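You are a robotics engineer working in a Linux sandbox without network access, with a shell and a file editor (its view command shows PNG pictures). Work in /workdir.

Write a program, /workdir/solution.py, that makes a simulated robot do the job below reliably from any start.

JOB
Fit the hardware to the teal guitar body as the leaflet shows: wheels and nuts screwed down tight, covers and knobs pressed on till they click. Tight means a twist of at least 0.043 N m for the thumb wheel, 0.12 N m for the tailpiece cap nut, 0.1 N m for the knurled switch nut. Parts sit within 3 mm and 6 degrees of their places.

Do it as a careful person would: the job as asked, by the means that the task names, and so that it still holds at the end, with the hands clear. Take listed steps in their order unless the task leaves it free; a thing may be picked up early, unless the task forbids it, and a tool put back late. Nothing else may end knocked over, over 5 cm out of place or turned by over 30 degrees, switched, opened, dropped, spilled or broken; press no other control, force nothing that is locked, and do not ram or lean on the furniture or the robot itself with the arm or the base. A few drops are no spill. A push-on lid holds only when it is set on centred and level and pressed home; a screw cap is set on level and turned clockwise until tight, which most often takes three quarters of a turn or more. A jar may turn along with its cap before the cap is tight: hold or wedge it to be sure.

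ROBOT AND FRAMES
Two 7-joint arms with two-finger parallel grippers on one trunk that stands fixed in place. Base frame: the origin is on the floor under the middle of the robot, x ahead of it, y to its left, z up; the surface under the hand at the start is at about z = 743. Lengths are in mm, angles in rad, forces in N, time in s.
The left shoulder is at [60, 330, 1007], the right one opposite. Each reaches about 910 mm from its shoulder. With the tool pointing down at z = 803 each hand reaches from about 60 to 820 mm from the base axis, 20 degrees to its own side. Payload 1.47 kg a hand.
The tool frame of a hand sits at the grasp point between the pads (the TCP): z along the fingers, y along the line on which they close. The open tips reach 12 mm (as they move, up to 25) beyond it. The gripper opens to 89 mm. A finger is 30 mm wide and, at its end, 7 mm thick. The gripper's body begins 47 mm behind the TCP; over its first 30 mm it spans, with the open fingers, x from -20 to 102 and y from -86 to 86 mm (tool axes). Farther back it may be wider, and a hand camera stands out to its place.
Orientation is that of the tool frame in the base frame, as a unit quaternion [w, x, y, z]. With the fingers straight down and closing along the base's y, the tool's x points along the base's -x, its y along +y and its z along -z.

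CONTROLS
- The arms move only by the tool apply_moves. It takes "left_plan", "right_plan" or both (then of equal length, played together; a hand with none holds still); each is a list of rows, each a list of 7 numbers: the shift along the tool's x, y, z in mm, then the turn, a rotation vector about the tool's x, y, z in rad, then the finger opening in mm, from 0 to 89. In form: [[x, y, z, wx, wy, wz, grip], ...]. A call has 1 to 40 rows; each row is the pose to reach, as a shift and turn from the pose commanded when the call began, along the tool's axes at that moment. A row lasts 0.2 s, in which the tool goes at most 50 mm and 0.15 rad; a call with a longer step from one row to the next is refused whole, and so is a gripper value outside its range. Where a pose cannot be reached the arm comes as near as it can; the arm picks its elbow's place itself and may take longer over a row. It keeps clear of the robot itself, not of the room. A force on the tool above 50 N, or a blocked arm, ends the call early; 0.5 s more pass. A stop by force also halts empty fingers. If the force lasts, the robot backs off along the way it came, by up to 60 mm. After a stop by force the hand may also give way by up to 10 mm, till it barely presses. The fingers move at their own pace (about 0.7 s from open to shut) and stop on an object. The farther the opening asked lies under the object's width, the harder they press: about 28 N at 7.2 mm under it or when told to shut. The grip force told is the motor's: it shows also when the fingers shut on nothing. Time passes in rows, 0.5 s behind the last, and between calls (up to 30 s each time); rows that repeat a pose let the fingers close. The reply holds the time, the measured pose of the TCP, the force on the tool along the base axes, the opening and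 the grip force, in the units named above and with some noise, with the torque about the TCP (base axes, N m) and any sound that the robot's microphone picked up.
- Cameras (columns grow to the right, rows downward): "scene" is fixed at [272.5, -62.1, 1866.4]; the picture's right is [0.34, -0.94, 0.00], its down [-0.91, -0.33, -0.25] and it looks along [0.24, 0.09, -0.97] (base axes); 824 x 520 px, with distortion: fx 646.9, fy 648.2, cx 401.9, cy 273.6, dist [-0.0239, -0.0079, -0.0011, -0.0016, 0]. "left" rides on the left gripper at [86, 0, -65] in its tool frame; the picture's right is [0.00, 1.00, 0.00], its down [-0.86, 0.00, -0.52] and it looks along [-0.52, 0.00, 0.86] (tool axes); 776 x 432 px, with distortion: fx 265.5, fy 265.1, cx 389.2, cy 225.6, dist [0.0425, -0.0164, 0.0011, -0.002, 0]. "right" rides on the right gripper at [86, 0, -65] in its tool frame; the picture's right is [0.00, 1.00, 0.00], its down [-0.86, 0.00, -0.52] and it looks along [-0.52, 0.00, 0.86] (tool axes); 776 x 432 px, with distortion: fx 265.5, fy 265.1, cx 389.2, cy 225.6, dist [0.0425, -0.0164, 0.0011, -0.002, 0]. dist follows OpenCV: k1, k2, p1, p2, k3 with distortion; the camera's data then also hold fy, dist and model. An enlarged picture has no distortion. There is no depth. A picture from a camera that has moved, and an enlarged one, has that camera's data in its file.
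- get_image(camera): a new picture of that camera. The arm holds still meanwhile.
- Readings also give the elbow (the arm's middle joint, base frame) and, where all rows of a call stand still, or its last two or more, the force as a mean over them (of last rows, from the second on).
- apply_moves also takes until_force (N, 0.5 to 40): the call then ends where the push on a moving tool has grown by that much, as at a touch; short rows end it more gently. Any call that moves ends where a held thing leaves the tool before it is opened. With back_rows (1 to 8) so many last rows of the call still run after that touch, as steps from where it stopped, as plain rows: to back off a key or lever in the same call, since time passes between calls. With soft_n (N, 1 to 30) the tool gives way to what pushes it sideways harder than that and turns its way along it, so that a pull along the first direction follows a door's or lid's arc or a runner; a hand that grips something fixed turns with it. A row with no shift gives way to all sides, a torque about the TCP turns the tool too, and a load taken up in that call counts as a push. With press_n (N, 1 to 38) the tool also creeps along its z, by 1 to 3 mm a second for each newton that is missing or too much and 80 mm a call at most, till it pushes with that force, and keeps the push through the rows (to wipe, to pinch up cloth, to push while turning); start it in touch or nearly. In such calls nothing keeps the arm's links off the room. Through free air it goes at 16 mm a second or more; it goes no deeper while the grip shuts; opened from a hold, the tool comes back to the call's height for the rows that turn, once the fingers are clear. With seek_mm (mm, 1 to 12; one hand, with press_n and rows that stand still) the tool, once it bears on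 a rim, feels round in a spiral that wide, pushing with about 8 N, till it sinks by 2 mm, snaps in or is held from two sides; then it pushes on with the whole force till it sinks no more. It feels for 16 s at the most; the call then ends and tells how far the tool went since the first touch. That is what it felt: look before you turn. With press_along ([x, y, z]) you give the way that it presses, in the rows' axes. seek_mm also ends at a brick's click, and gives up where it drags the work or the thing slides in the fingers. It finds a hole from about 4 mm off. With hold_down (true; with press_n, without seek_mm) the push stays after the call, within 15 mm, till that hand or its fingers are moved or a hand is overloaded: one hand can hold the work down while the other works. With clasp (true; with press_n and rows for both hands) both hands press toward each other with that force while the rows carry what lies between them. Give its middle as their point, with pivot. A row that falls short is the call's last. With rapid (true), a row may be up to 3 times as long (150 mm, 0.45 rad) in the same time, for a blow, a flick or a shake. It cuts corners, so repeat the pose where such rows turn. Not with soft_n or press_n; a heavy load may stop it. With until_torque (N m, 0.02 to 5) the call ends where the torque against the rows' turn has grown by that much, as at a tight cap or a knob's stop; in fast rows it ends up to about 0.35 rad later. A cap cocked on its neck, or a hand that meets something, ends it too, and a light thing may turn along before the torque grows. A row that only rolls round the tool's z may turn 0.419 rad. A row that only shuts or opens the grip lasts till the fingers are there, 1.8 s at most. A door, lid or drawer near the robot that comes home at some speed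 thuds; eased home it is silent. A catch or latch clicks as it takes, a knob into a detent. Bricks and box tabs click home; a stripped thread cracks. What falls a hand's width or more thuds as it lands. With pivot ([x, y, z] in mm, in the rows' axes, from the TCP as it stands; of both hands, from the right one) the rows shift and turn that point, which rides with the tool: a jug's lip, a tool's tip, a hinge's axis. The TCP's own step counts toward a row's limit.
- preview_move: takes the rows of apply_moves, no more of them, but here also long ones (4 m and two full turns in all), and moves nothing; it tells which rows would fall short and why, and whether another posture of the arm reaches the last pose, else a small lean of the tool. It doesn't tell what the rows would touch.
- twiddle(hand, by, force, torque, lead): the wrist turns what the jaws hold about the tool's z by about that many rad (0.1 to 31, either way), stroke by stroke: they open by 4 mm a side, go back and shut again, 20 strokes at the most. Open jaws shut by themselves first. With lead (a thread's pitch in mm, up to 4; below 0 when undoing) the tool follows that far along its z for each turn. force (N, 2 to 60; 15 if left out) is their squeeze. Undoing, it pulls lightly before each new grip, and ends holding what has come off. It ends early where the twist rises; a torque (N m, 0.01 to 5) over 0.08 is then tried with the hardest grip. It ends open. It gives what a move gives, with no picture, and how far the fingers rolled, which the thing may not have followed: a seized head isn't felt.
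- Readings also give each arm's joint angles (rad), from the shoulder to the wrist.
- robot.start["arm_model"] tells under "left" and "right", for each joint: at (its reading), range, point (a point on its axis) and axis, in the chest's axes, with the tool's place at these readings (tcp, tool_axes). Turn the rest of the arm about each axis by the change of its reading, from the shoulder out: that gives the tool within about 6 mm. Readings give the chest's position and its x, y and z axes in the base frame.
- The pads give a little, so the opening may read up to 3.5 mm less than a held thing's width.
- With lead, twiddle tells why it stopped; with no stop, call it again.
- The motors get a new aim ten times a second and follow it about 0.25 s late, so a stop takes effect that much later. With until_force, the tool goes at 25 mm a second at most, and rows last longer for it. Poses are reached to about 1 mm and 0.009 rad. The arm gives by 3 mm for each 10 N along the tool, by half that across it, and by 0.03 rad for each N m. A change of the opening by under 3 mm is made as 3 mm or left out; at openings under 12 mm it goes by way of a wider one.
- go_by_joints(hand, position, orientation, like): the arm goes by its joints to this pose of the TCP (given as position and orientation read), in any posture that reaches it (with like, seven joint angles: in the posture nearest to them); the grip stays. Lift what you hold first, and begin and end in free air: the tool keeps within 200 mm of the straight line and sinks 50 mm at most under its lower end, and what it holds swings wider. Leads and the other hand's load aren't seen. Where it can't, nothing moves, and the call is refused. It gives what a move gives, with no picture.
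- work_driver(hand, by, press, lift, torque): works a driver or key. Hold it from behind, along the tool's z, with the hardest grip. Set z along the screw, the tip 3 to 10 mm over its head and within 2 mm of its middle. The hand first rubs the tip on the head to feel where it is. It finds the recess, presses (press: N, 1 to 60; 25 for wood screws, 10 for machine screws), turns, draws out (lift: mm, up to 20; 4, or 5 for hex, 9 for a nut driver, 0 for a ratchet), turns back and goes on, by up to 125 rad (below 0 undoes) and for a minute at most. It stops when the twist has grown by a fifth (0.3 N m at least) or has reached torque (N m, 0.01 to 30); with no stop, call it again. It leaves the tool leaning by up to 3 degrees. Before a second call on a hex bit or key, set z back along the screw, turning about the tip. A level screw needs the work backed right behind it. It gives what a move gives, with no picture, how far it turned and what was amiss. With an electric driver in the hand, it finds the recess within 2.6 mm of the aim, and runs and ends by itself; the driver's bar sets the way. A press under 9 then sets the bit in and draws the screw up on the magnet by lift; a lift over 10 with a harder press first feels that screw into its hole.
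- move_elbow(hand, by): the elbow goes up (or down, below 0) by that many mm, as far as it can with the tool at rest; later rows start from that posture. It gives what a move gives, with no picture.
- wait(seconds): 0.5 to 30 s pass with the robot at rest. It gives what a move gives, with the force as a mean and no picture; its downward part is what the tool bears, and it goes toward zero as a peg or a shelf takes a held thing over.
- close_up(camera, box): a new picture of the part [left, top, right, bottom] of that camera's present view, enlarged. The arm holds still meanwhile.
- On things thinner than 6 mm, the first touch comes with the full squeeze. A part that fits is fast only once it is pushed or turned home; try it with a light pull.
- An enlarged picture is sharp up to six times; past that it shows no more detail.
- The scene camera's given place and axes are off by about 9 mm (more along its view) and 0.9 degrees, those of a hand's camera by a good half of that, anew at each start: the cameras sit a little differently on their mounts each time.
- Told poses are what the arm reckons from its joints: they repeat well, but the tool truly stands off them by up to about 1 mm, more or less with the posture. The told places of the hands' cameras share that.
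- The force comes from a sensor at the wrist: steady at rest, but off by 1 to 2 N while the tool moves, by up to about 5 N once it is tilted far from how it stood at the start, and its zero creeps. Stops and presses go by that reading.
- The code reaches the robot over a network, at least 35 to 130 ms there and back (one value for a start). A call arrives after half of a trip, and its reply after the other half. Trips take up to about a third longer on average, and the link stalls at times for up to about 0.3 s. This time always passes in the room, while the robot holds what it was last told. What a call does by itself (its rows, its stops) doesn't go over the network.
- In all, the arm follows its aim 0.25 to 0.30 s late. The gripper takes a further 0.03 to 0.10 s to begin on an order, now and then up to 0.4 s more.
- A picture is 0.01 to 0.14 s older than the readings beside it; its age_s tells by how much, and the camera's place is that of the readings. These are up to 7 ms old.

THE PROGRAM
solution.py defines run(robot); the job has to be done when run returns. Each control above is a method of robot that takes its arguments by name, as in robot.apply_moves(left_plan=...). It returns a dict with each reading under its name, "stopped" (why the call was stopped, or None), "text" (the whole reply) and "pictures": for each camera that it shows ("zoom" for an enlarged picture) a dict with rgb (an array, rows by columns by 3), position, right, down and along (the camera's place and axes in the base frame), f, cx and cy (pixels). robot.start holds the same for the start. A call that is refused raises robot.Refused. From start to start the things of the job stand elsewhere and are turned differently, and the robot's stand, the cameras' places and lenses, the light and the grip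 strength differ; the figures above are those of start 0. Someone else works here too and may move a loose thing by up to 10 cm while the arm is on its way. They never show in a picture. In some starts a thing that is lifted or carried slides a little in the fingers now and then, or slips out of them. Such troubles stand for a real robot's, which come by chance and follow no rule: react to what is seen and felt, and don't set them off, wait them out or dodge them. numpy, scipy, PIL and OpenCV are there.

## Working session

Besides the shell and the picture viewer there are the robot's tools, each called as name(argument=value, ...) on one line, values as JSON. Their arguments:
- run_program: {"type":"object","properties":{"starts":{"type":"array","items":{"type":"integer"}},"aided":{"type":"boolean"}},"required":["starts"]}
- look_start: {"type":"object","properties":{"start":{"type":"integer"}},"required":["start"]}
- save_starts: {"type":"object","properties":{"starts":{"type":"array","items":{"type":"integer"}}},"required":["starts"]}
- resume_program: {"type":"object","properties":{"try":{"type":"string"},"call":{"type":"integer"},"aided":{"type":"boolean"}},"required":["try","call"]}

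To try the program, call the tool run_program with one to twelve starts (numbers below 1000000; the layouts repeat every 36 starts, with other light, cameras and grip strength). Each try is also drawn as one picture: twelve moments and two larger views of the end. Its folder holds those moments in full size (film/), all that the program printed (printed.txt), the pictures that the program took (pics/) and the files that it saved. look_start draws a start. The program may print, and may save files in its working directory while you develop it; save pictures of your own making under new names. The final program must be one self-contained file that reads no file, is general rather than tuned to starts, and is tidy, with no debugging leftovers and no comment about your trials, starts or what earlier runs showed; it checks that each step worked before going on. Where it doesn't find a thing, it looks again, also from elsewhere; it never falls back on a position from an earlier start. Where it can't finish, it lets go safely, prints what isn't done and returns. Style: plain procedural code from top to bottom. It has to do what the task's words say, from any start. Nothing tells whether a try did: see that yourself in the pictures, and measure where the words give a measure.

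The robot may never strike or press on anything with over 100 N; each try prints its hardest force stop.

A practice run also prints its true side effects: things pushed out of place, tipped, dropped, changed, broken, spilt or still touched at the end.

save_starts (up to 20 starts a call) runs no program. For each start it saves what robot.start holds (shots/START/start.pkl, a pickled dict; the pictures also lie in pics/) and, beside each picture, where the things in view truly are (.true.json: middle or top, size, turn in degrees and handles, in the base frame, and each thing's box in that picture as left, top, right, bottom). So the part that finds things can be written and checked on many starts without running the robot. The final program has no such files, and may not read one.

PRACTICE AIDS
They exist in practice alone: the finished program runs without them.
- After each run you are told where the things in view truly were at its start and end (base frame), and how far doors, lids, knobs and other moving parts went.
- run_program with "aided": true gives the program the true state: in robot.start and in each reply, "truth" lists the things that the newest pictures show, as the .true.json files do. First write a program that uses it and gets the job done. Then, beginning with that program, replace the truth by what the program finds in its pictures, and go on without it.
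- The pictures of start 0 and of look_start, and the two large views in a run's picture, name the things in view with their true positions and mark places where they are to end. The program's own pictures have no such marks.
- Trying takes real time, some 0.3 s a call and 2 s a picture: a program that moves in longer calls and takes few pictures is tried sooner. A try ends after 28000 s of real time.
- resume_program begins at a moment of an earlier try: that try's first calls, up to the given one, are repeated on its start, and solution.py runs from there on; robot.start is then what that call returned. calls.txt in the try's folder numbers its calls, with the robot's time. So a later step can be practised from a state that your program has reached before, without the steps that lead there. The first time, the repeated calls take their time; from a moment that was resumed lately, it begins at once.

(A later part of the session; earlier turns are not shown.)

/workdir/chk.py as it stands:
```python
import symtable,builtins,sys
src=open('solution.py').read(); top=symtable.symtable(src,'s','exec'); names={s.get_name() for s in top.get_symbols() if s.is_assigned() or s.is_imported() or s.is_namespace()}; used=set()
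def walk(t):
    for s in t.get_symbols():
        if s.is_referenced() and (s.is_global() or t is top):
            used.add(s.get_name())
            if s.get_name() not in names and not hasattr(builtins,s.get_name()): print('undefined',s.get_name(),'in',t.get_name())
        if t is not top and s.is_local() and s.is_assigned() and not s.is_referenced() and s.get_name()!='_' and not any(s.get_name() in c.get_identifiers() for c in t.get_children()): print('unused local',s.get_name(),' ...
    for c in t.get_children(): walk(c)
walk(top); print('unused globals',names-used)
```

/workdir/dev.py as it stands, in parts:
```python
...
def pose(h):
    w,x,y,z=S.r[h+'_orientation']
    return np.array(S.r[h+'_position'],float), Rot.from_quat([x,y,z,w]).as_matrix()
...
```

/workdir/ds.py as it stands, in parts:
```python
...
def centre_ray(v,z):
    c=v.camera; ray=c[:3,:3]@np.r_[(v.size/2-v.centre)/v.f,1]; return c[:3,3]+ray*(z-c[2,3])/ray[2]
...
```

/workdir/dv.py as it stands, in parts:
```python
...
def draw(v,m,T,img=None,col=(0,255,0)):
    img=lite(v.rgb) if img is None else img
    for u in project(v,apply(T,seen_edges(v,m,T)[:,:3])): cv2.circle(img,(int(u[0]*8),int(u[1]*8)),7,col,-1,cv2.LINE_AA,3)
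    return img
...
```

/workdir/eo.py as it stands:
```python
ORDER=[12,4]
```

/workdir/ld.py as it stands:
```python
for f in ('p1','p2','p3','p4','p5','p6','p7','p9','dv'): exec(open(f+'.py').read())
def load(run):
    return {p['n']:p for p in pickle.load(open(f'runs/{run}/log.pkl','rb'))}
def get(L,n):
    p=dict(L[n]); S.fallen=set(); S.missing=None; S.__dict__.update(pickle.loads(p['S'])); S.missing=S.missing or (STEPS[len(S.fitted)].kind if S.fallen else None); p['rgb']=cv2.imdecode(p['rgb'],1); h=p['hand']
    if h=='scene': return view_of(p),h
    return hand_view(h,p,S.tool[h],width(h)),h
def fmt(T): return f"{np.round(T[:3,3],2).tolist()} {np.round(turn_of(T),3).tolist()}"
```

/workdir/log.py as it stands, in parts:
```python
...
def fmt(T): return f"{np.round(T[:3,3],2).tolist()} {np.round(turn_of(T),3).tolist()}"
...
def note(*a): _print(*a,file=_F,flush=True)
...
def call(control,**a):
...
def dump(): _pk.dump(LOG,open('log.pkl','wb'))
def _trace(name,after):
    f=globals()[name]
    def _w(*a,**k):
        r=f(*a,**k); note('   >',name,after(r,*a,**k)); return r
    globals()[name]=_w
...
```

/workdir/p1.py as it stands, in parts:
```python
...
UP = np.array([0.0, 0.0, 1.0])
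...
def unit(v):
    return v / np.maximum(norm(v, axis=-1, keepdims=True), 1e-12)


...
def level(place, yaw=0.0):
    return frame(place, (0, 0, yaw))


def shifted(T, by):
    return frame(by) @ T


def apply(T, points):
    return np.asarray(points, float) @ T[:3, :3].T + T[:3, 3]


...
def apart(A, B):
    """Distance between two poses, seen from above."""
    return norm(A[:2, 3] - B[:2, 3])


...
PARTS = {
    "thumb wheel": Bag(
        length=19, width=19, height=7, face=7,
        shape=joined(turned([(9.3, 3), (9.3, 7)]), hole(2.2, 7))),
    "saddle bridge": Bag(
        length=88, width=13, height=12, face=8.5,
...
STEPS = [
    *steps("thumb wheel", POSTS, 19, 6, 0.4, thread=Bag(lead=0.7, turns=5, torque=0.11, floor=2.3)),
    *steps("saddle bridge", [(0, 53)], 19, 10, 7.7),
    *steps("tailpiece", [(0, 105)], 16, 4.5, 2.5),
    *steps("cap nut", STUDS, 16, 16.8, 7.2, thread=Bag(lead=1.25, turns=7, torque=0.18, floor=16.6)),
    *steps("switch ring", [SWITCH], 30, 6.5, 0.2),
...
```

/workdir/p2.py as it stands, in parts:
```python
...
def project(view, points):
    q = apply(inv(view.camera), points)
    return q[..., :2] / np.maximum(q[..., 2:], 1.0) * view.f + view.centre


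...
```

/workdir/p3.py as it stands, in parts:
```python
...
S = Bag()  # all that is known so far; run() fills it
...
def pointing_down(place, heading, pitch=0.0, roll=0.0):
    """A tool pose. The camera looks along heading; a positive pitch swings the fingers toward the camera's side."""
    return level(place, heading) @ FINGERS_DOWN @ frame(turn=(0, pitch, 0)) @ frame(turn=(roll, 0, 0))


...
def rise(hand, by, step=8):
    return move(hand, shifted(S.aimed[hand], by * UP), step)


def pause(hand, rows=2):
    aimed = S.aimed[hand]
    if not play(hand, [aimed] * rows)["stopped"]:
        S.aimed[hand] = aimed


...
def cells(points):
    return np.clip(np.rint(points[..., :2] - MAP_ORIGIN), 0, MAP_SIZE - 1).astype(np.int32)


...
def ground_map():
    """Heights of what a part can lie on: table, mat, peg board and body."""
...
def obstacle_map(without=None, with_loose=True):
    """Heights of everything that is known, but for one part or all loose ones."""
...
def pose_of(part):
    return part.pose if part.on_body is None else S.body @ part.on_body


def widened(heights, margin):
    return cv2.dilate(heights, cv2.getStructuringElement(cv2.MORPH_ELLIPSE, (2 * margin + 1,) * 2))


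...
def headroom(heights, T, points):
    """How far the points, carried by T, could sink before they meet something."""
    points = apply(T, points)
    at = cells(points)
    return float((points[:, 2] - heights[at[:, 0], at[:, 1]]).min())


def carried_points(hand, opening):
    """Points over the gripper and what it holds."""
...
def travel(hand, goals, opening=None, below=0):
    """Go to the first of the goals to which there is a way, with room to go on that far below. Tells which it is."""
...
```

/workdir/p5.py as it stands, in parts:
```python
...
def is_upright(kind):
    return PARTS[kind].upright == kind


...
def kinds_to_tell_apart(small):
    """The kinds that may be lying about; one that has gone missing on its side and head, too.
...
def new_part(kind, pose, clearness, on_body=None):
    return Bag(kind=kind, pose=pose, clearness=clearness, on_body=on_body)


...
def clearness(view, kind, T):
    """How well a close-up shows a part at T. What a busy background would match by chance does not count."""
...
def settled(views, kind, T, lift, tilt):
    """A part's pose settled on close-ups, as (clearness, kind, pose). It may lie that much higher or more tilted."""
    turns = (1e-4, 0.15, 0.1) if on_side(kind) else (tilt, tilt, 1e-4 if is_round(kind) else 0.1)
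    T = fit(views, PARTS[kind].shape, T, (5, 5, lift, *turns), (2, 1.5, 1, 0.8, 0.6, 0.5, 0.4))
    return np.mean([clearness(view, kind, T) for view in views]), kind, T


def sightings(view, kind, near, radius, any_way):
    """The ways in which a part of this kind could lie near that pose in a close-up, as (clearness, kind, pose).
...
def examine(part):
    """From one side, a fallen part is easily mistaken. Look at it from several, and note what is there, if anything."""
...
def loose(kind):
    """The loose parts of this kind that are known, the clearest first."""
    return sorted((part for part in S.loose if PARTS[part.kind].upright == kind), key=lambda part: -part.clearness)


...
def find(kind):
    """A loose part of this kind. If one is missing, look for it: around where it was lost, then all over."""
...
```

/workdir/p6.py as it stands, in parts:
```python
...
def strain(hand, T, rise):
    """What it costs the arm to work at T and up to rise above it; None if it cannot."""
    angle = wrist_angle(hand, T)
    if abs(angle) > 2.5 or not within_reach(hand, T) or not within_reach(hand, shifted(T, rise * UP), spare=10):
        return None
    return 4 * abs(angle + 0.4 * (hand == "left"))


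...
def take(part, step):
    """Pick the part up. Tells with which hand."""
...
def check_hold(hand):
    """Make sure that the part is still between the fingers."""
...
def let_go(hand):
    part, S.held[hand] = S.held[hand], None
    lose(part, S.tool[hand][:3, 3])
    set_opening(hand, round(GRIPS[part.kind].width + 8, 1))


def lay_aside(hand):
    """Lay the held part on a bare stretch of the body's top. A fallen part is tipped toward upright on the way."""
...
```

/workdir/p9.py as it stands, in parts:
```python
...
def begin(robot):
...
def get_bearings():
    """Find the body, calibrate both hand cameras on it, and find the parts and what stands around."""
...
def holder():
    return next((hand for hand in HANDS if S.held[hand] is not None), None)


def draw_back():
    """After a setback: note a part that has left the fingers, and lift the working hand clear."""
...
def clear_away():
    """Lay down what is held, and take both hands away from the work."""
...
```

```bash
cd /workdir && cat > e21.py <<'EOF'

import random as _rd, copy as _cp
_R=_rd.Random(0)
def _near(p,r=45): return [(t['name'],t['centre'],t['tilt'],t['yaw']) for t in (_TR[0] or []) if norm(np.array(t['centre'][:2])-p[:2])<r]
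_trace('examine',lambda r,p:f'{p.kind} {p.clearness:.2f} {p.pose[:3,3].round()} => '+str([(q.kind,round(float(q.clearness),2),fmt(q.pose)) for q in S.loose if apart(q.pose,p.pose)<25])+' TRUTH '+str(_near(p.pose[:3,3],30)))
_sq=sequel_cost; FORCE=[False]
def sequel_cost(hand,kind,step,turn,pitch,heights):
    if FORCE[0]: return 300*(0.6+pitch) if pitch<0 else None
    return _sq(hand,kind,step,turn,pitch,heights)
def truth_of(kind,hand):
    known=[q.pose[:2,3] for q in S.loose]+[pose_of(q)[:2,3] for q in S.fitted]
    call('get_image',camera='scene'); tr=list(_TR[0]); call('get_image',camera=hand); tr+=_TR[0]
    c=[t for t in tr if kind in t['name'] and all(norm(np.array(t['centre'][:2])-k)>6 for k in known)]
    return min(c,key=lambda t:norm(np.array(t['centre'][:2])-S.lost_at)) if c else None
def drop(step):
    part=find(step.kind); FORCE[0]=True
    try: hand=take(part,step)
    finally: FORCE[0]=False
    heights,points,goals=widened(obstacle_map(),10),carried_points(hand,S.opening[hand]),[]
    for _ in range(80):
        p=(_R.uniform(420,680),_R.uniform(-100,330))
        T=pointing_down((*p,0),_R.uniform(-3.14,3.14),_R.uniform(.8,1.1)); T=shifted(T,(_R.uniform(5,45)-headroom(heights,T,points))*UP)
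        if strain(hand,T,30) is not None and T[2,3]<890: goals.append(T)
    travel(hand,goals[:12]); check_hold(hand); let_go(hand); pause(hand,8); rise(hand,60,20)
    return truth_of(step.kind,hand)
def go(robot):
    begin(robot)
    try: get_bearings()
    except Stuck as why: print('STUCK',why); return
    _R.seed(int(S.loose[0].pose[0,3]*10))
    for k in _R.choice(ORDERS):
        step=STEPS[k]; t=None
        for _ in range(3):
            try: t=drop(step); break
            except Setback as why:
                note('PRINT drop:',why); draw_back()
                if holder(): let_go(holder())
            except Stuck: break
        if t is None: note('RESULT',step.kind,'no drop'); continue
        what=f"tilt {t['tilt']} at {t['centre']} body {np.round(apply(inv(S.body),t['centre']))}"
        note('DROP',step.kind,what); t0,n0=S.readings['time'],_N[0]; S.missing=step.kind; res='FAIL rounds'
        c=np.array(t['centre'][:2])+[_R.uniform(-3,3),_R.uniform(-3,3)]; guess=new_part(step.kind,level((*c,ground_map()[tuple(cells(c))])),1); hist=[]
        others=list(S.loose)
        try: examine(guess)
        except Setback as why: print(why); draw_back()
        for attempt in range(8):
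            try:
                if holder(): lay_aside(holder())
                find(step.kind); part=next(q for q in loose(step.kind) if not any(q is o for o in others)); hist.append(part.kind[len(step.kind):] or 'up')
                if is_upright(part.kind):
                    tr=[x for x in _near(part.pose[:3,3],8)]; res='ok' if tr and tr[0][2]<20 else f'FAIL misread {tr}'; break
                lay_aside(take(part,step))
            except Setback as why: print(why); hist.append('!'); draw_back()
            except (Stuck,StopIteration) as why: res='FAIL '+str(why); break
        note('RESULT',step.kind,res,hist,round(S.readings['time']-t0),'s calls',n0,_N[0],what); dump()
        if res!='ok': break
    clear_away()
def print(*a): note('PRINT',*a)
EOF
echo "ORDERS=[[12,12,4,4],[4,4,13,13],[13,4,0,0]]" > eo.py; ./mk log.py e21.py eo.py; python chk.py | grep undefined
```

```text
(no output)
```

run_program(starts=[1,2,4,5,7,10,12,14], aided=true)

```text
start 1: the program ran to its end; ended at 1218 s after 842 calls; force stops 0; side effects: none; picture: runs/033_start1/film.png
truly, at the start (base frame, mm): saddle bridge middle [382.0, 366.0, 746.0], turned 10.0 degrees; tailpiece middle [577.0, 226.0, 746.0], turned -5.0 degrees; switch ring middle [512.0, 256.0, 756.0], turned -82.0 degrees; soapbar pickup middle [332.0, -380.0, 751.0], turned 37.0 degrees; soapbar pickup middle [586.0, -388.0, 751.0], turned 154.0 degrees; knurled switch nut middle [519.0, 207.0, 756.0], turned -82.0 degrees; soapbar cover middle [692.0, 272.0, 747.0], turned -101.0 degrees; thumb wheel middle [353.0, 276.0, 743.0], turned -175.0 degrees; tailpiece cap nut middle [503.0, 317.0, 747.0], turned -177.0 degrees; soapbar cover middle [719.0, -367.0, 747.0],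 turned -172.0 degrees; thumb wheel middle [485.0, 179.0, 751.0], turned -24.0 degrees; tailpiece cap nut middle [297.0, -111.0, 747.0], turned -57.0 degrees; gold knob middle [584.0, 330.0, 747.0], turned 155.0 degrees; black knob middle [683.0, 63.0, 747.0], turned -156.0 degrees; gold knob middle [326.0, 197.0, 747.0], turned -152.0 degrees; black knob middle [300.0, 250.0, 747.0], turned 11.0 degrees
truly, at the end (base frame, mm): saddle bridge middle [382.0, 366.0, 746.0], turned 10.0 degrees; tailpiece middle [629.0, 263.0, 746.0], turned -7.0 degrees; switch ring middle [512.0, 256.0, 756.0], turned -82.0 degrees; soapbar pickup middle [332.0, -380.0, 751.0], turned 37.0 degrees; soapbar pickup middle [586.0, -388.0, 751.0], turned 154.0 degrees; knurled switch nut middle [519.0, 207.0, 756.0], turned -82.0 degrees; soapbar cover middle [692.0, 272.0, 747.0], turned -101.0 degrees; thumb wheel middle [353.0, 276.0, 743.0], turned -175.0 degrees; tailpiece cap nut middle [503.0, 317.0, 747.0], turned -177.0 degrees; soapbar cover middle [719.0, -367.0, 747.0], turned -172.0 degrees; thumb wheel middle [485.0, 179.0, 751.0], turned -24.0 degrees; tailpiece cap nut middle [552.0, 198.0, 750.0], turned -16.0 degrees; gold knob middle [584.0, 330.0, 747.0], turned 155.0 degrees; black knob middle [683.0, 63.0, 747.0], turned -156.0 degrees; gold knob middle [586.0, -80.0, 792.0], turned 88.0 degrees; black knob middle [300.0, 250.0, 747.0], turned 11.0 degrees

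start 2: the program ran to its end; ended at 482 s after 270 calls; force stops 0; side effects: none; picture: runs/033_start2/film.png
truly, at the start (base frame, mm): saddle bridge middle [544.0, 213.0, 746.0], turned 1.0 degrees; tailpiece middle [671.0, 61.0, 746.0], turned 1.0 degrees; switch ring middle [458.0, 250.0, 756.0], turned -91.0 degrees; soapbar pickup middle [304.0, -396.0, 751.0], turned -82.0 degrees; soapbar pickup middle [425.0, -379.0, 751.0], turned -85.0 degrees; knurled switch nut middle [457.0, 200.0, 756.0], turned -91.0 degrees; soapbar cover middle [737.0, 158.0, 747.0], turned -15.0 degrees; thumb wheel middle [459.0, 150.0, 743.0], turned 143.0 degrees; tailpiece cap nut middle [305.0, 239.0, 747.0], turned -106.0 degrees; soapbar cover middle [610.0, -383.0, 747.0], turned -73.0 degrees; thumb wheel middle [304.0, 320.0, 743.0], turned -26.0 degrees; tailpiece cap nut middle [526.0, 369.0, 747.0], turned 137.0 degrees; gold knob middle [354.0, 309.0, 747.0], turned 84.0 degrees; black knob middle [556.0, 318.0, 747.0], turned -167.0 degrees; gold knob middle [265.0, 192.0, 747.0], turned 171.0 degrees; black knob middle [312.0, 199.0, 747.0], turned -9.0 degrees
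truly, at the end (base frame, mm): saddle bridge middle [544.0, 213.0, 746.0], turned 1.0 degrees; tailpiece middle [671.0, 61.0, 746.0], turned 1.0 degrees; switch ring middle [458.0, 250.0, 756.0], turned -91.0 degrees; soapbar pickup middle [304.0, -396.0, 751.0], turned -82.0 degrees; soapbar pickup middle [425.0, -379.0, 751.0], turned -85.0 degrees; knurled switch nut middle [457.0, 200.0, 756.0], turned -91.0 degrees; soapbar cover middle [737.0, 158.0, 747.0], turned -15.0 degrees; thumb wheel middle [459.0, 150.0, 743.0], turned 143.0 degrees; tailpiece cap nut middle [305.0, 239.0, 747.0], turned -106.0 degrees; soapbar cover middle [610.0, -383.0, 747.0], turned -73.0 degrees; thumb wheel middle [304.0, 320.0, 743.0], turned -26.0 degrees; tailpiece cap nut middle [526.0, 369.0, 747.0], turned 137.0 degrees; gold knob middle [354.0, 309.0, 747.0], turned 84.0 degrees; black knob middle [609.0, 328.0, 747.0], turned -158.0 degrees; gold knob middle [265.0, 192.0, 747.0], turned 171.0 degrees; black knob middle [487.0, 54.0, 792.0], turned -59.0 degrees

start 4: the program ran to its end; ended at 361 s after 232 calls; force stops 0; side effects: none; picture: runs/033_start4/film.png
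truly, at the start (base frame, mm): saddle bridge middle [729.0, 242.0, 746.0], turned -158.0 degrees; tailpiece middle [446.0, 340.0, 746.0], turned 93.0 degrees; switch ring middle [571.0, 237.0, 756.0], turned -90.0 degrees; soapbar pickup middle [388.0, -395.0, 751.0], turned 126.0 degrees; soapbar pickup middle [543.0, -378.0, 751.0], turned -98.0 degrees; knurled switch nut middle [571.0, 187.0, 756.0], turned -90.0 degrees; soapbar cover middle [645.0, 373.0, 747.0], turned 1.0 degrees; thumb wheel middle [508.0, 143.0, 743.0], turned -97.0 degrees; tailpiece cap nut middle [439.0, 188.0, 747.0], turned -117.0 degrees; soapbar cover middle [673.0, -394.0, 747.0], turned -58.0 degrees; thumb wheel middle [677.0, 197.0, 743.0], turned -143.0 degrees; tailpiece cap nut middle [441.0, 381.0, 747.0], turned 47.0 degrees; gold knob middle [438.0, 291.0, 747.0], turned 130.0 degrees; black knob middle [347.0, -41.0, 747.0], turned 18.0 degrees; gold knob middle [393.0, 217.0, 747.0], turned 144.0 degrees; black knob middle [373.0, 285.0, 747.0], turned -150.0 degrees
truly, at the end (base frame, mm): saddle bridge middle [729.0, 242.0, 746.0], turned -158.0 degrees; tailpiece middle [446.0, 340.0, 746.0], turned 93.0 degrees; switch ring middle [571.0, 237.0, 756.0], turned -90.0 degrees; soapbar pickup middle [388.0, -395.0, 751.0], turned 126.0 degrees; soapbar pickup middle [543.0, -378.0, 751.0], turned -98.0 degrees; knurled switch nut middle [571.0, 187.0, 756.0], turned -90.0 degrees; soapbar cover middle [645.0, 373.0, 747.0], turned 1.0 degrees; thumb wheel middle [508.0, 143.0, 743.0], turned -97.0 degrees; tailpiece cap nut middle [439.0, 188.0, 747.0], turned -117.0 degrees; soapbar cover middle [673.0, -394.0, 747.0], turned -58.0 degrees; thumb wheel middle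 [677.0, 197.0, 743.0], turned -143.0 degrees; tailpiece cap nut middle [441.0, 381.0, 747.0], turned 47.0 degrees; gold knob middle [438.0, 291.0, 747.0], turned 130.0 degrees; black knob middle [540.0, 50.0, 792.0], turned -56.0 degrees; gold knob middle [393.0, 217.0, 747.0], turned 144.0 degrees; black knob middle [373.0, 285.0, 747.0], turned -150.0 degrees

start 5: the program ran to its end; ended at 453 s after 255 calls; force stops 0; side effects: none; picture: runs/033_start5/film.png
truly, at the start (base frame, mm): saddle bridge middle [634.0, 266.0, 746.0], turned -27.0 degrees; tailpiece middle [521.0, 404.0, 746.0], turned -24.0 degrees; switch ring middle [561.0, 286.0, 756.0], turned -89.0 degrees; soapbar pickup middle [425.0, -328.0, 751.0], turned 76.0 degrees; soapbar pickup middle [531.0, -331.0, 751.0], turned -91.0 degrees; knurled switch nut middle [562.0, 236.0, 756.0], turned -89.0 degrees; soapbar cover middle [749.0, 257.0, 747.0], turned 132.0 degrees; thumb wheel middle [390.0, 226.0, 743.0], turned -127.0 degrees; tailpiece cap nut middle [677.0, 345.0, 747.0], turned -37.0 degrees; soapbar cover middle [642.0, -339.0, 747.0], turned -117.0 degrees; thumb wheel middle [379.0, 267.0, 743.0], turned 22.0 degrees; tailpiece cap nut middle [772.0, 178.0, 747.0], turned 39.0 degrees; gold knob middle [429.0, 285.0, 747.0], turned 22.0 degrees; black knob middle [446.0, 360.0, 747.0], turned 63.0 degrees; gold knob middle [374.0, 345.0, 747.0], turned -156.0 degrees; black knob middle [652.0, 411.0, 747.0], turned -122.0 degrees
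truly, at the end (base frame, mm): saddle bridge middle [634.0, 266.0, 746.0], turned -27.0 degrees; tailpiece middle [521.0, 404.0, 746.0], turned -24.0 degrees; switch ring middle [561.0, 286.0, 756.0], turned -89.0 degrees; soapbar pickup middle [425.0, -328.0, 751.0], turned 76.0 degrees; soapbar pickup middle [531.0, -331.0, 751.0], turned -91.0 degrees; knurled switch nut middle [562.0, 236.0, 756.0], turned -89.0 degrees; soapbar cover middle [749.0, 257.0, 747.0], turned 132.0 degrees; thumb wheel middle [390.0, 226.0, 743.0], turned -127.0 degrees; tailpiece cap nut middle [677.0, 345.0, 747.0], turned -37.0 degrees; soapbar cover middle [642.0, -339.0, 747.0], turned -117.0 degrees; thumb wheel middle [379.0, 267.0, 743.0], turned 22.0 degrees; tailpiece cap nut middle [583.0, 102.0, 792.0], turned -22.0 degrees; gold knob middle [429.0, 285.0, 747.0], turned 22.0 degrees; black knob middle [446.0, 360.0, 747.0], turned 63.0 degrees; gold knob middle [474.0, -74.0, 792.0], turned 62.0 degrees; black knob middle [652.0, 411.0, 747.0], turned -122.0 degrees

start 7: the program ran to its end; ended at 1241 s after 731 calls; force stops 0; side effects: none; picture: runs/033_start7/film.png
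truly, at the start (base frame, mm): saddle bridge middle [591.0, 282.0, 746.0], turned -1.0 degrees; tailpiece middle [608.0, 378.0, 746.0], turned -88.0 degrees; switch ring middle [509.0, 286.0, 756.0], turned -85.0 degrees; soapbar pickup middle [373.0, -347.0, 751.0], turned -73.0 degrees; soapbar pickup middle [480.0, -346.0, 751.0], turned -85.0 degrees; knurled switch nut middle [513.0, 236.0, 756.0], turned -85.0 degrees; soapbar cover middle [758.0, 221.0, 747.0], turned 42.0 degrees; thumb wheel middle [313.0, 358.0, 743.0], turned -98.0 degrees; tailpiece cap nut middle [373.0, 363.0, 747.0], turned -71.0 degrees; soapbar cover middle [623.0, -336.0, 747.0], turned -83.0 degrees; thumb wheel middle [421.0, 292.0, 751.0], turned -51.0 degrees; tailpiece cap nut middle [346.0, 310.0, 747.0], turned 41.0 degrees; gold knob middle [426.0, 378.0, 747.0], turned 21.0 degrees; black knob middle [297.0, 64.0, 747.0], turned -147.0 degrees; gold knob middle [374.0, 223.0, 747.0], turned -74.0 degrees; black knob middle [323.0, 252.0, 747.0], turned 123.0 degrees
truly, at the end (base frame, mm): saddle bridge middle [591.0, 282.0, 746.0], turned -1.0 degrees; tailpiece middle [608.0, 378.0, 746.0], turned -88.0 degrees; switch ring middle [508.0, 285.0, 756.0], turned -86.0 degrees; soapbar pickup middle [373.0, -347.0, 751.0], turned -73.0 degrees; soapbar pickup middle [480.0, -346.0, 751.0], turned -85.0 degrees; knurled switch nut middle [512.0, 235.0, 756.0], turned -86.0 degrees; soapbar cover middle [758.0, 221.0, 747.0], turned 42.0 degrees; thumb wheel middle [313.0, 358.0, 743.0], turned -98.0 degrees; tailpiece cap nut middle [587.0, -31.0, 792.0], turned -1.0 degrees; soapbar cover middle [623.0, -336.0, 747.0], turned -83.0 degrees; thumb wheel middle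 [421.0, 292.0, 751.0], turned -51.0 degrees; tailpiece cap nut middle [346.0, 310.0, 747.0], turned 41.0 degrees; gold knob middle [426.0, 378.0, 747.0], turned 21.0 degrees; black knob middle [297.0, 64.0, 747.0], turned -147.0 degrees; gold knob middle [374.0, 223.0, 747.0], turned -74.0 degrees; black knob middle [536.0, 101.0, 792.0], turned -42.0 degrees

start 10: the program ran to its end; ended at 618 s after 348 calls; force stops 0; side effects: none; picture: runs/033_start10/film.png
truly, at the start (base frame, mm): saddle bridge middle [623.0, 263.0, 746.0], turned 1.0 degrees; tailpiece middle [668.0, 253.0, 746.0], turned 0.0 degrees; switch ring middle [521.0, 287.0, 756.0], turned -90.0 degrees; soapbar pickup middle [341.0, -347.0, 751.0], turned 180.0 degrees; soapbar pickup middle [455.0, -341.0, 751.0], turned -116.0 degrees; knurled switch nut middle [521.0, 237.0, 756.0], turned -90.0 degrees; soapbar cover middle [821.0, 198.0, 747.0], turned 87.0 degrees; thumb wheel middle [680.0, 14.0, 743.0], turned -47.0 degrees; tailpiece cap nut middle [388.0, 229.0, 747.0], turned -102.0 degrees; soapbar cover middle [572.0, -343.0, 747.0], turned -124.0 degrees; thumb wheel middle [732.0, 353.0, 743.0], turned -118.0 degrees; tailpiece cap nut middle [596.0, 359.0, 747.0], turned -108.0 degrees; gold knob middle [502.0, 402.0, 747.0], turned -105.0 degrees; black knob middle [336.0, 227.0, 747.0], turned -149.0 degrees; gold knob middle [481.0, 346.0, 747.0], turned 21.0 degrees; black knob middle [385.0, 394.0, 747.0], turned -55.0 degrees
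truly, at the end (base frame, mm): saddle bridge middle [623.0, 263.0, 746.0], turned 1.0 degrees; tailpiece middle [668.0, 253.0, 746.0], turned 0.0 degrees; switch ring middle [521.0, 287.0, 756.0], turned -90.0 degrees; soapbar pickup middle [341.0, -347.0, 751.0], turned 180.0 degrees; soapbar pickup middle [455.0, -341.0, 751.0], turned -116.0 degrees; knurled switch nut middle [521.0, 237.0, 756.0], turned -90.0 degrees; soapbar cover middle [821.0, 198.0, 747.0], turned 87.0 degrees; thumb wheel middle [680.0, 14.0, 743.0], turned -47.0 degrees; tailpiece cap nut middle [589.0, 44.0, 792.0], turned -83.0 degrees; soapbar cover middle [572.0, -343.0, 747.0], turned -124.0 degrees; thumb wheel middle [732.0, 353.0, 743.0], turned -118.0 degrees; tailpiece cap nut middle [596.0, 359.0, 747.0], turned -108.0 degrees; gold knob middle [502.0, 402.0, 747.0], turned -105.0 degrees; black knob middle [336.0, 227.0, 747.0], turned -149.0 degrees; gold knob middle [536.0, 101.0, 792.0], turned 175.0 degrees; black knob middle [385.0, 394.0, 747.0], turned -55.0 degrees

start 12: the program ran to its end; ended at 523 s after 288 calls; force stops 0; side effects: none; picture: runs/033_start12/film.png
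truly, at the start (base frame, mm): saddle bridge middle [684.0, 314.0, 746.0], turned -73.0 degrees; tailpiece middle [584.0, 226.0, 746.0], turned 6.0 degrees; switch ring middle [498.0, 251.0, 756.0], turned -88.0 degrees; soapbar pickup middle [295.0, -377.0, 751.0], turned -86.0 degrees; soapbar pickup middle [405.0, -377.0, 751.0], turned -88.0 degrees; knurled switch nut middle [499.0, 201.0, 756.0], turned -88.0 degrees; soapbar cover middle [708.0, 162.0, 747.0], turned -119.0 degrees; thumb wheel middle [359.0, 182.0, 743.0], turned 94.0 degrees; tailpiece cap nut middle [645.0, -50.0, 747.0], turned 33.0 degrees; soapbar cover middle [608.0, -383.0, 747.0], turned -57.0 degrees; thumb wheel middle [505.0, 141.0, 743.0], turned 53.0 degrees; tailpiece cap nut middle [328.0, 145.0, 747.0], turned 93.0 degrees; gold knob middle [348.0, 237.0, 747.0], turned -169.0 degrees; black knob middle [280.0, 239.0, 747.0], turned 116.0 degrees; gold knob middle [384.0, 345.0, 747.0], turned 152.0 degrees; black knob middle [316.0, 186.0, 747.0], turned 86.0 degrees
truly, at the end (base frame, mm): saddle bridge middle [684.0, 314.0, 746.0], turned -73.0 degrees; tailpiece middle [584.0, 226.0, 746.0], turned 6.0 degrees; switch ring middle [498.0, 252.0, 756.0], turned -88.0 degrees; soapbar pickup middle [295.0, -377.0, 751.0], turned -86.0 degrees; soapbar pickup middle [405.0, -377.0, 751.0], turned -88.0 degrees; knurled switch nut middle [500.0, 202.0, 756.0], turned -88.0 degrees; soapbar cover middle [708.0, 162.0, 747.0], turned -119.0 degrees; thumb wheel middle [507.0, 48.0, 788.0], turned 57.0 degrees; tailpiece cap nut middle [645.0, -50.0, 747.0], turned 33.0 degrees; soapbar cover middle [608.0, -383.0, 747.0], turned -57.0 degrees; thumb wheel middle [505.0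, 141.0, 743.0], turned 53.0 degrees; tailpiece cap nut middle [536.0, -78.0, 792.0], turned 95.0 degrees; gold knob middle [426.0, 193.0, 758.0], turned 177.0 degrees; black knob middle [280.0, 239.0, 747.0], turned 116.0 degrees; gold knob middle [384.0, 345.0, 747.0], turned 152.0 degrees; black knob middle [316.0, 186.0, 747.0], turned 86.0 degrees

start 14: the program ran to its end; ended at 481 s after 254 calls; force stops 0; side effects: none; picture: runs/033_start14/film.png
truly, at the start (base frame, mm): saddle bridge middle [662.0, 403.0, 746.0], turned -151.0 degrees; tailpiece middle [484.0, 393.0, 746.0], turned 36.0 degrees; switch ring middle [508.0, 300.0, 756.0], turned -93.0 degrees; soapbar pickup middle [369.0, -334.0, 751.0], turned -92.0 degrees; soapbar pickup middle [510.0, -353.0, 751.0], turned -94.0 degrees; knurled switch nut middle [506.0, 250.0, 756.0], turned -93.0 degrees; soapbar cover middle [801.0, 292.0, 747.0], turned -146.0 degrees; thumb wheel middle [378.0, 215.0, 743.0], turned 71.0 degrees; tailpiece cap nut middle [565.0, 209.0, 747.0], turned -27.0 degrees; soapbar cover middle [720.0, -278.0, 747.0], turned 132.0 degrees; thumb wheel middle [694.0, 90.0, 743.0], turned -103.0 degrees; tailpiece cap nut middle [363.0, 283.0, 747.0], turned 101.0 degrees; gold knob middle [398.0, 410.0, 747.0], turned -123.0 degrees; black knob middle [336.0, 353.0, 747.0], turned 76.0 degrees; gold knob middle [597.0, 335.0, 747.0], turned -108.0 degrees; black knob middle [671.0, 216.0, 747.0], turned 125.0 degrees
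truly, at the end (base frame, mm): saddle bridge middle [662.0, 403.0, 746.0], turned -151.0 degrees; tailpiece middle [484.0, 393.0, 746.0], turned 36.0 degrees; switch ring middle [507.0, 300.0, 756.0], turned -94.0 degrees; soapbar pickup middle [369.0, -334.0, 751.0], turned -92.0 degrees; soapbar pickup middle [510.0, -353.0, 751.0], turned -94.0 degrees; knurled switch nut middle [504.0, 250.0, 756.0], turned -94.0 degrees; soapbar cover middle [801.0, 292.0, 747.0], turned -146.0 degrees; thumb wheel middle [378.0, 215.0, 743.0], turned 71.0 degrees; tailpiece cap nut middle [565.0, 209.0, 747.0], turned -27.0 degrees; soapbar cover middle [720.0, -278.0, 747.0], turned 132.0 degrees; thumb wheel middle [694.0, 90.0, 743.0], turned -103.0 degrees; tailpiece cap nut middle [534.0, 103.0, 792.0], turned -38.0 degrees; gold knob middle [398.0, 410.0, 747.0], turned -123.0 degrees; black knob middle [336.0, 353.0, 747.0], turned 76.0 degrees; gold knob middle [597.0, 335.0, 747.0], turned -108.0 degrees; black knob middle [671.0, 216.0, 747.0], turned 125.0 degrees
```

```bash
cd /workdir; for r in runs/033*; do echo $r; grep -h "RESULT\|PRINT\|Trace" $r/trace.txt | cut -c1-190 | uniq -c; done
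```

```text
runs/033_start1
      1 PRINT the right hand does not get where it should
      1 RESULT gold knob ok [' on its side', 'up'] 127 s calls 166 233 tilt 85 at [500.0, 34.0, 797.0] body [  9. 155.  12.]
      1 PRINT a cap nut is missing
      1 RESULT cap nut FAIL  ['!'] 750 s calls 250 841 tilt 139 at [552.0, 198.0, 750.0] body [ 61. 319. -35.]
runs/033_start10
      1 RESULT gold knob ok [' on its side', 'up'] 74 s calls 187 218 tilt 85 at [545.0, 120.0, 797.0] body [ 55. 190.  11.]
      1 PRINT the right hand was stopped on its way: stopped in row 27 (right hand): the held thing left the tool; the commanded pose is now the measured one
      1 PRINT the cap nut on its head has slipped out of the fingers
      1 RESULT cap nut FAIL misread [('tailpiece cap nut', [589.0, 44.0, 792.0], 180, -83.0)] [' on its side', ' on its head', '!', ' on its side', 'up'] 211 s calls 234 347 tilt 88 at [550.0, -68.0
runs/033_start12
      1 RESULT gold knob ok ['up'] 22 s calls 178 185 tilt 15 at [425.0, 193.0, 758.0] body [-15. 313. -27.]
      1 PRINT the fingers shut to 12.5 mm, which is not the cap nut on its side
      1 RESULT cap nut ok [' on its side', '!', ' on its side', 'up'] 96 s calls 203 245 tilt 88 at [475.0, 190.0, 756.0] body [ 35. 310. -30.]
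      1 RESULT thumb wheel ok ['up'] 17 s calls 260 266 tilt 0 at [499.0, 82.0, 788.0] body [ 59. 202.   3.]
      1 RESULT thumb wheel ok ['up'] 17 s calls 281 287 tilt 0 at [507.0, 48.0, 788.0] body [ 67. 168.   3.]
runs/033_start14
      1 RESULT cap nut ok [' on its side', 'up'] 79 s calls 177 210 tilt 88 at [531.0, 209.0, 748.0] body [ 41. 278. -39.]
      1 RESULT cap nut FAIL misread [('tailpiece cap nut', [534.0, 103.0, 792.0], 180, -38.0)] [' on its side', 'up'] 67 s calls 226 253 tilt 88 at [502.0, -39.0, 793.0] body [11. 30.  7.]
runs/033_start2
      1 PRINT drop: the black knob is not where it was
      5 PRINT the right hand has no free way
      1 RESULT black knob FAIL rounds [' on its side', ' on its head', ' on its side', '!', '!', '!', '!', '!'] 140 s calls 207 270 tilt 85 at [554.0, -62.0, 797.0] body [114.  58.  12.]
      1 PRINT the right hand has no free way
runs/033_start4
      7 PRINT the right hand has no free way
      1 RESULT black knob FAIL rounds [' on its side', '!', '!', '!', '!', '!', '!', '!'] 48 s calls 211 232 tilt 90 at [538.0, -35.0, 797.0] body [-3. 85. 11.]
      1 PRINT the right hand has no free way
runs/033_start5
      1 RESULT gold knob ok ['up'] 17 s calls 202 208 tilt 0 at [474.0, -74.0, 792.0] body [-66.  -4.   7.]
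      1 RESULT cap nut FAIL misread [('tailpiece cap nut', [583.0, 102.0, 792.0], 180, -22.0)] [' on its side', 'up'] 68 s calls 224 254 tilt 90 at [601.0, 197.0, 748.0] body [ 61. 267. -38.]
runs/033_start7
      1 RESULT black knob ok [' on its side', 'up'] 58 s calls 178 204 tilt 90 at [689.0, 89.0, 752.0] body [199. 159. -34.]
      1 RESULT black knob ok [' on its head', ' on its side', 'up'] 115 s calls 220 270 tilt 180 at [505.0, -34.0, 792.0] body [15. 36.  6.]
      1 PRINT the cap nut on its head has moved
      3 PRINT the cap nut on its head is not where it was
      1 RESULT cap nut FAIL rounds [' on its head', '!', ' on its head', '!', ' on its head', '!', ' on its head', '!', ' on its head', ' on its side', ' on its head', ' on its side'] 699 s calls 28
```

```bash
cd /workdir && for s in 2 4 5 14 10; do echo == $s; ./rs 033_start$s 250 | awk '/^DROP/{f=1} f' | grep -v "RESULT" | sed 's/   > //' | uniq | head -24; done
```

```text
== 2
DROP black knob tilt 85 at [554.0, -62.0, 797.0] body [114.  58.  12.]
examine black knob 1.00 [553. -61. 785.] => [('black knob on its side', 0.7, '[554.2, -60.8, 784.72] [0.0, 0.1, -0.656]')] TRUTH [('black knob', [554.0, -62.0, 797.0], 85, -125.0)]
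approach black knob on its side right cost 29 pitch -0.6 opening 39 [554.2, -60.8, 784.72] [0.0, 0.1, -0.656]
see_again black knob on its side change 1.12 clear 0.79 [554.5, -61.7, 784.48] [0.0, 0.0, -0.655]
see_again black knob on its side change 0.23 clear 0.79 [554.7, -61.8, 784.56] [0.0, 0.0, -0.653]
examine black knob 0.79 [535. -80. 785.] => [('black knob on its head', 1.0, '[533.9, -79.9, 784.42] [0.0, 0.0, -0.0]')] TRUTH [('black knob', [534.0, -81.0, 792.0], 180, -90.0)]
approach black knob on its head right cost 15 pitch 0.95 opening 39 [533.9, -79.9, 784.42] [0.0, 0.0, -0.0]
see_again black knob on its head change 0.64 clear 1.00 [533.5, -80.2, 784.76] [-0.0, -0.0, -0.0]
see_again black knob on its head change 0.23 clear 1.00 [533.5, -80.0, 784.86] [0.0, -0.0, 0.0]
examine black knob 1.00 [535. -80. 785.] => [('black knob on its side', 0.8, '[538.6, -83.4, 784.36] [-0.1, -0.0, -2.622]')] TRUTH [('black knob', [540.0, -83.0, 797.0], 85, -62.0)]
approach black knob on its side right cost 35 pitch 0.8 opening 39 [538.6, -83.4, 784.36] [-0.1, -0.0, -2.622]
see_again black knob on its side change 0.69 clear 0.81 [538.0, -83.3, 784.3] [-0.1, -0.0, -2.615]
see_again black knob on its side change 0.60 clear 0.81 [537.9, -83.3, 784.8] [-0.1, -0.0, -2.616]
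examine black knob 0.81 [485.  52. 785.] => [] TRUTH [('black knob', [487.0, 54.0, 792.0], 0, -59.0)]
PRINT the right hand has no free way
== 4
DROP black knob tilt 90 at [538.0, -35.0, 797.0] body [-3. 85. 11.]
examine black knob 1.00 [540. -32. 786.] => [('black knob on its side', 0.7, '[538.4, -35.4, 785.3] [0.0, -0.0, 1.776]')] TRUTH [('black knob', [538.0, -35.0, 797.0], 90, -168.0)]
approach black knob on its side right cost 27 pitch 0.95 opening 39 [538.4, -35.4, 785.3] [0.0, -0.0, 1.776]
see_again black knob on its side change 0.87 clear 0.75 [538.3, -34.7, 785.57] [0.0, -0.0, 1.777]
see_again black knob on its side change 0.30 clear 0.78 [538.3, -34.7, 785.85] [0.0, -0.0, 1.779]
examine black knob 0.78 [541.  50. 786.] => [] TRUTH [('black knob', [540.0, 50.0, 792.0], 0, -56.0)]
PRINT the right hand has no free way
== 5
DROP gold knob tilt 0 at [474.0, -74.0, 792.0] body [-66.  -4.   7.]
examine gold knob 1.00 [473. -75. 785.] => [('gold knob', 0.5, '[473.6, -74.0, 784.99] [-0.0, -0.0, -0.0]')] TRUTH [('gold knob', [474.0, -74.0, 792.0], 0, 62.0)]
approach cap nut left cost 8 pitch -0.6 opening 30.9 [769.4, 177.5, 739.59] [0.0, 0.0, 0.0]
see_again cap nut change 2.82 clear 0.97 [772.1, 177.6, 740.34] [-0.0, -0.0, 0.0]
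see_again cap nut change 0.24 clear 0.97 [772.2, 177.7, 740.41] [-0.0, -0.0, 0.0]
DROP cap nut tilt 90 at [601.0, 197.0, 748.0] body [ 61. 267. -38.]
examine cap nut 1.00 [600. 197. 740.] => [('cap nut on its side', 0.7, '[603.4, 196.3, 740.81] [-0.0, -0.0, -0.066]')] TRUTH [('cap nut', [601.0, 197.0, 748.0], 90, -94.0)]
approach cap nut on its side left cost 76 pitch -0.45 opening 28.9 [603.4, 196.3, 740.81] [-0.0, -0.0, -0.066]
see_again cap nut on its side change 0.80 clear 0.72 [603.9, 196.2, 740.38] [-0.0, -0.0, -0.056]
see_again cap nut on its side change 1.56 clear 0.73 [605.1, 196.5, 741.24] [-0.0, -0.0, -0.071]
examine cap nut 0.73 [585. 101. 785.] => [('cap nut', 0.8, '[582.8, 101.6, 787.04] [-0.0, -0.0, 0.0]')] TRUTH [('cap nut', [583.0, 102.0, 792.0], 180, -22.0)]
== 14
DROP cap nut tilt 88 at [531.0, 209.0, 748.0] body [ 41. 278. -39.]
examine cap nut 1.00 [534. 210. 741.] => [('cap nut on its side', 0.6, '[530.2, 209.4, 740.41] [0.0, -0.0, 2.799]')] TRUTH [('cap nut', [531.0, 209.0, 748.0], 88, 70.0)]
approach cap nut on its side right cost 79 pitch 0.95 opening 21.9 [530.2, 209.4, 740.41] [0.0, -0.0, 2.799]
see_again cap nut on its side change 0.89 clear 0.69 [529.7, 210.1, 740.38] [0.0, -0.0, 2.801]
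see_again cap nut on its side change 0.42 clear 0.77 [529.8, 209.7, 740.29] [0.0, -0.0, 2.804]
examine cap nut 0.77 [535. 103. 786.] => [('cap nut', 1.0, '[534.9, 102.3, 785.76] [0.0, -0.0, -0.0]')] TRUTH [('cap nut', [535.0, 102.0, 792.0], 0, 34.0)]
approach cap nut right cost 49 pitch -0.45 opening 30.9 [534.9, 102.3, 785.76] [0.0, -0.0, -0.0]
see_again cap nut change 0.43 clear 1.00 [534.8, 102.4, 786.09] [-0.0, 0.0, -0.0]
see_again cap nut change 0.34 clear 1.00 [534.9, 102.7, 786.2] [-0.0, 0.0, -0.0]
DROP cap nut tilt 88 at [502.0, -39.0, 793.0] body [11. 30.  7.]
examine cap nut 1.00 [499. -40. 786.] => [('cap nut on its side', 0.7, '[503.3, -39.9, 786.11] [0.0, 0.0, -0.853]')] TRUTH [('cap nut', [502.0, -39.0, 793.0], 88, -139.0)]
approach cap nut on its side right cost 61 pitch -0.6 opening 24.9 [503.3, -39.9, 786.11] [0.0, 0.0, -0.853]
see_again cap nut on its side change 2.39 clear 0.70 [504.8, -41.3, 786.69] [-0.0, -0.0, -0.839]
see_again cap nut on its side change 3.47 clear 0.78 [506.5, -43.6, 786.56] [-0.0, -0.0, -0.842]
examine cap nut 0.78 [535. 103. 786.] => [('cap nut', 0.8, '[534.6, 103.0, 787.33] [0.0, -0.0, -0.0]')] TRUTH [('cap nut', [534.0, 103.0, 792.0], 180, -38.0)]
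== 10
DROP gold knob tilt 85 at [545.0, 120.0, 797.0] body [ 55. 190.  11.]
examine gold knob 1.00 [544. 120. 785.] => [('gold knob on its side', 0.8, '[543.8, 119.7, 785.58] [0.1, -0.0, 3.119]')] TRUTH [('gold knob', [545.0, 120.0, 797.0], 85, -104.0)]
approach gold knob on its side right cost 18 pitch 0.95 opening 39 [543.8, 119.7, 785.58] [0.1, -0.0, 3.119]
see_again gold knob on its side change 0.39 clear 0.82 [543.7, 119.6, 785.29] [0.1, -0.0, 3.112]
see_again gold knob on its side change 0.60 clear 0.82 [543.2, 119.7, 785.35] [0.1, 0.0, 3.114]
examine gold knob 0.82 [536. 102. 785.] => [('gold knob', 0.9, '[536.0, 101.3, 785.59] [0.0, -0.0, -0.0]')] TRUTH [('gold knob', [536.0, 101.0, 792.0], 0, 175.0)]
approach cap nut right cost 50 pitch -0.45 opening 30.9 [388.5, 228.3, 739.83] [0.0, 0.0, -0.0]
see_again cap nut change 1.12 clear 1.00 [388.5, 229.4, 740.01] [0.0, 0.0, -0.0]
see_again cap nut change 0.21 clear 1.00 [388.4, 229.2, 739.92] [0.0, 0.0, 0.0]
DROP cap nut tilt 88 at [550.0, -68.0, 793.0] body [60.  2.  8.]
examine cap nut 1.00 [553. -70. 785.] => [('cap nut on its side', 0.7, '[552.1, -68.2, 785.04] [0.0, 0.0, -0.414]')] TRUTH [('cap nut', [550.0, -68.0, 793.0], 88, -114.0)]
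approach cap nut on its side right cost 45 pitch -0.6 opening 30.9 [552.1, -68.2, 785.04] [0.0, 0.0, -0.414]
see_again cap nut on its side change 7.68 clear 0.74 [546.3, -65.5, 785.39] [-0.0, -0.1, -0.434]
approach cap nut on its side right cost 40 pitch -0.6 opening 30.9 [546.3, -65.5, 785.39] [-0.0, -0.1, -0.434]
see_again cap nut on its side change 9.05 clear 0.74 [553.3, -69.3, 785.89] [-0.0, -0.0, -0.434]
approach cap nut on its side right cost 40 pitch -0.6 opening 30.9 [553.3, -69.3, 785.89] [-0.0, -0.0, -0.434]
see_again cap nut on its side change 0.79 clear 0.74 [554.0, -69.4, 785.94] [-0.0, -0.0, -0.439]
see_again cap nut on its side change 2.68 clear 0.74 [556.3, -70.6, 786.27] [-0.0, -0.0, -0.429]
examine cap nut 0.74 [590.  45. 785.] => [('cap nut on its head', 0.8, '[590.5, 44.7, 784.92] [0.0, 0.0, -0.0]')] TRUTH [('cap nut', [590.0, 45.0, 792.0], 180, -81.0)]
approach cap nut on its head right cost 8 pitch 0.95 opening 30.9 [590.5, 44.7, 784.92] [0.0, 0.0, -0.0]
see_again cap nut on its head change 0.66 clear 0.82 [590.6, 44.4, 785.37] [-0.0, -0.0, 0.0]
see_again cap nut on its head change 0.27 clear 0.82 [590.5, 44.1, 785.51] [0.0, 0.0, 0.0]
PRINT the right hand was stopped on its way: stopped in row 27 (right hand): the held thing left the tool; the commanded pose is now the measured one
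PRINT the cap nut on its head has slipped out of the fingers
```

```bash
cd /workdir && cat > t39.py <<'EOF'
# replay examine: python t39.py RUN:i,j ... ; bare RUN lists the groups
exec(open('ld.py').read()); exec(open('ds.py').read())
def groups(L):
    G=[]
    for n in [n for n in L if 'views_around' in L[n]['tag']]:
        if G and len(G[-1])<3 and n-G[-1][-1]<=3: G[-1].append(n)
        else: G.append([n])
    return G
def middle(vs):
    A=np.eye(3)*1e-3; b=A@centre_ray(vs[0],ground_map()[tuple(cells(vs[0].tool[:3,3]))]+8)
    for v in vs:
        d=unit(v.camera[:3,:3]@np.r_[(v.size/2-v.centre)/v.f,1]); P=np.eye(3)-np.outer(d,d); A=A+P; b=b+P@v.camera[:3,3]
    return np.linalg.solve(A,b)
def crop(v,im,p,half=20,px=300):
    c=project(v,p); k=v.f/norm(v.camera[:3,3]-p)*half; s=px/2/k
    return cv2.warpAffine(im,np.array([[s,0,px/2-c[0]*s],[0,s,px/2-c[1]*s]]),(px,px))
def case(L,g):
    vs=[get(L,n)[0] for n in g]; p=middle(vs); near=level((*p[:2],ground_map()[tuple(cells(p))]))
    tr=[t for n in g for t in L[n]['truth'] or [] if norm(np.array(t['centre'][:2])-p[:2])<22]
    return vs,near,(tr[-1] if tr else None)
def judge(vs,near):
    guesses=[]
    for view in vs:
        for kind in kinds_to_tell_apart(True): guesses+=sorted(sightings(view,kind,near,20,True),key=lambda o:-o[0])[:3]
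    F=sorted([settled(vs,k,T,1.5,.1) for s,k,T in guesses if s>.4],key=lambda o:-o[0]); out=[]
    for o in F:
        if not any(o[1]==q[1] and norm(o[2][:3,0]-q[2][:3,0])<.5 for q in out): out.append(o)
    return out
if __name__=='__main__':
    ims=[]
    for a in sys.argv[1:]:
        run,_,pick=a.partition(':'); L=load(run)
        for i,g in enumerate(groups(L)):
            if pick and str(i) not in pick.split(','): continue
            vs,near,t=case(L,g); print(run,i,g,t and (t['name'],t['centre'],t['tilt']))
            if not pick: continue
            F=judge(vs,near)
            for o in F[:3]: print('   joint',round(o[0],2),o[1],fmt(o[2]),[round(float(clearness(v,o[1],o[2])),2) for v in vs])
            o=F[0] if F else (0,'cap nut',near)
            row=[crop(v,draw(v,PARTS[o[1]].shape,o[2]),np.array(t['centre']) if t else apply(near,(0,0,8)),px=330,half=17) for v in vs]
            ims.append(np.hstack(row+[0*row[0]]*(3-len(row))))
    if ims:
        if len(ims)>3: ims+=[0*ims[0]]*(len(ims)%2); ims=[np.hstack(ims[i:i+2]) for i in range(0,len(ims),2)]
        cv2.imwrite('tmp/a.png',np.vstack(ims))
EOF
OMP_NUM_THREADS=1 python t39.py 033_start2:0 033_start5:1 033_start14:2 033_start10:2 033_start5:2 033_start4:1
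```

```text
033_start2 0 [186, 188, 190] ('black knob', [609.0, 328.0, 747.0], 0)
   joint 0.72 gold knob [608.42, 328.26, 740.61] [0.008, 0.013, 0.0] [0.49, 0.94, 0.73]
   joint 0.44 gold knob on its head [608.56, 328.12, 738.84] [-0.005, 0.004, 0.0] [0.33, 0.61, 0.37]
033_start5 1 [228, 230, 232] ('tailpiece cap nut', [601.0, 197.0, 748.0], 90)
   joint 0.72 cap nut on its side [603.47, 196.39, 740.81] [-0.001, -0.025, -0.065] [0.71, 0.77, 0.67]
   joint 0.71 cap nut on its side [600.71, 196.64, 740.43] [0.051, -0.0, 3.076] [0.78, 0.69, 0.66]
   joint 0.42 cap nut on its head [602.1, 196.92, 739.61] [0.075, -0.063, -0.0] [0.37, 0.61, 0.27]
033_start14 2 [228, 230, 232] ('tailpiece cap nut', [502.0, -39.0, 793.0], 88)
   joint 0.7 cap nut on its side [503.34, -39.92, 786.12] [0.009, 0.024, -0.853] [0.67, 0.73, 0.72]
   joint 0.64 cap nut on its side [501.74, -38.21, 785.85] [0.058, -0.024, 2.301] [0.62, 0.77, 0.54]
   joint 0.46 thumb wheel [501.04, -36.82, 786.02] [0.129, 0.039, -0.0] [0.37, 0.52, 0.5]
033_start10 2 [236, 238] ('tailpiece cap nut', [550.0, -68.0, 793.0], 88)
   joint 0.73 cap nut on its side [552.16, -68.26, 785.04] [0.005, 0.016, -0.413] [0.69, 0.78]
   joint 0.63 cap nut on its side [549.04, -66.9, 785.25] [0.139, -0.028, 2.692] [0.68, 0.58]
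   joint 0.49 cap nut on its head [550.77, -68.13, 785.03] [-0.065, -0.0, -0.0] [0.59, 0.38]
033_start5 2 [250, 252, 254] ('tailpiece cap nut', [583.0, 102.0, 792.0], 180)
   joint 0.82 cap nut on its head [582.67, 101.62, 785.31] [-0.006, 0.012, 0.0] [0.85, 0.78, 0.81]
   joint 0.81 cap nut [582.81, 101.7, 787.06] [-0.0, -0.003, 0.0] [0.78, 0.81, 0.84]
   joint 0.39 thumb wheel [585.57, 103.69, 787.03] [-0.029, 0.061, -0.0] [0.29, 0.26, 0.62]
```

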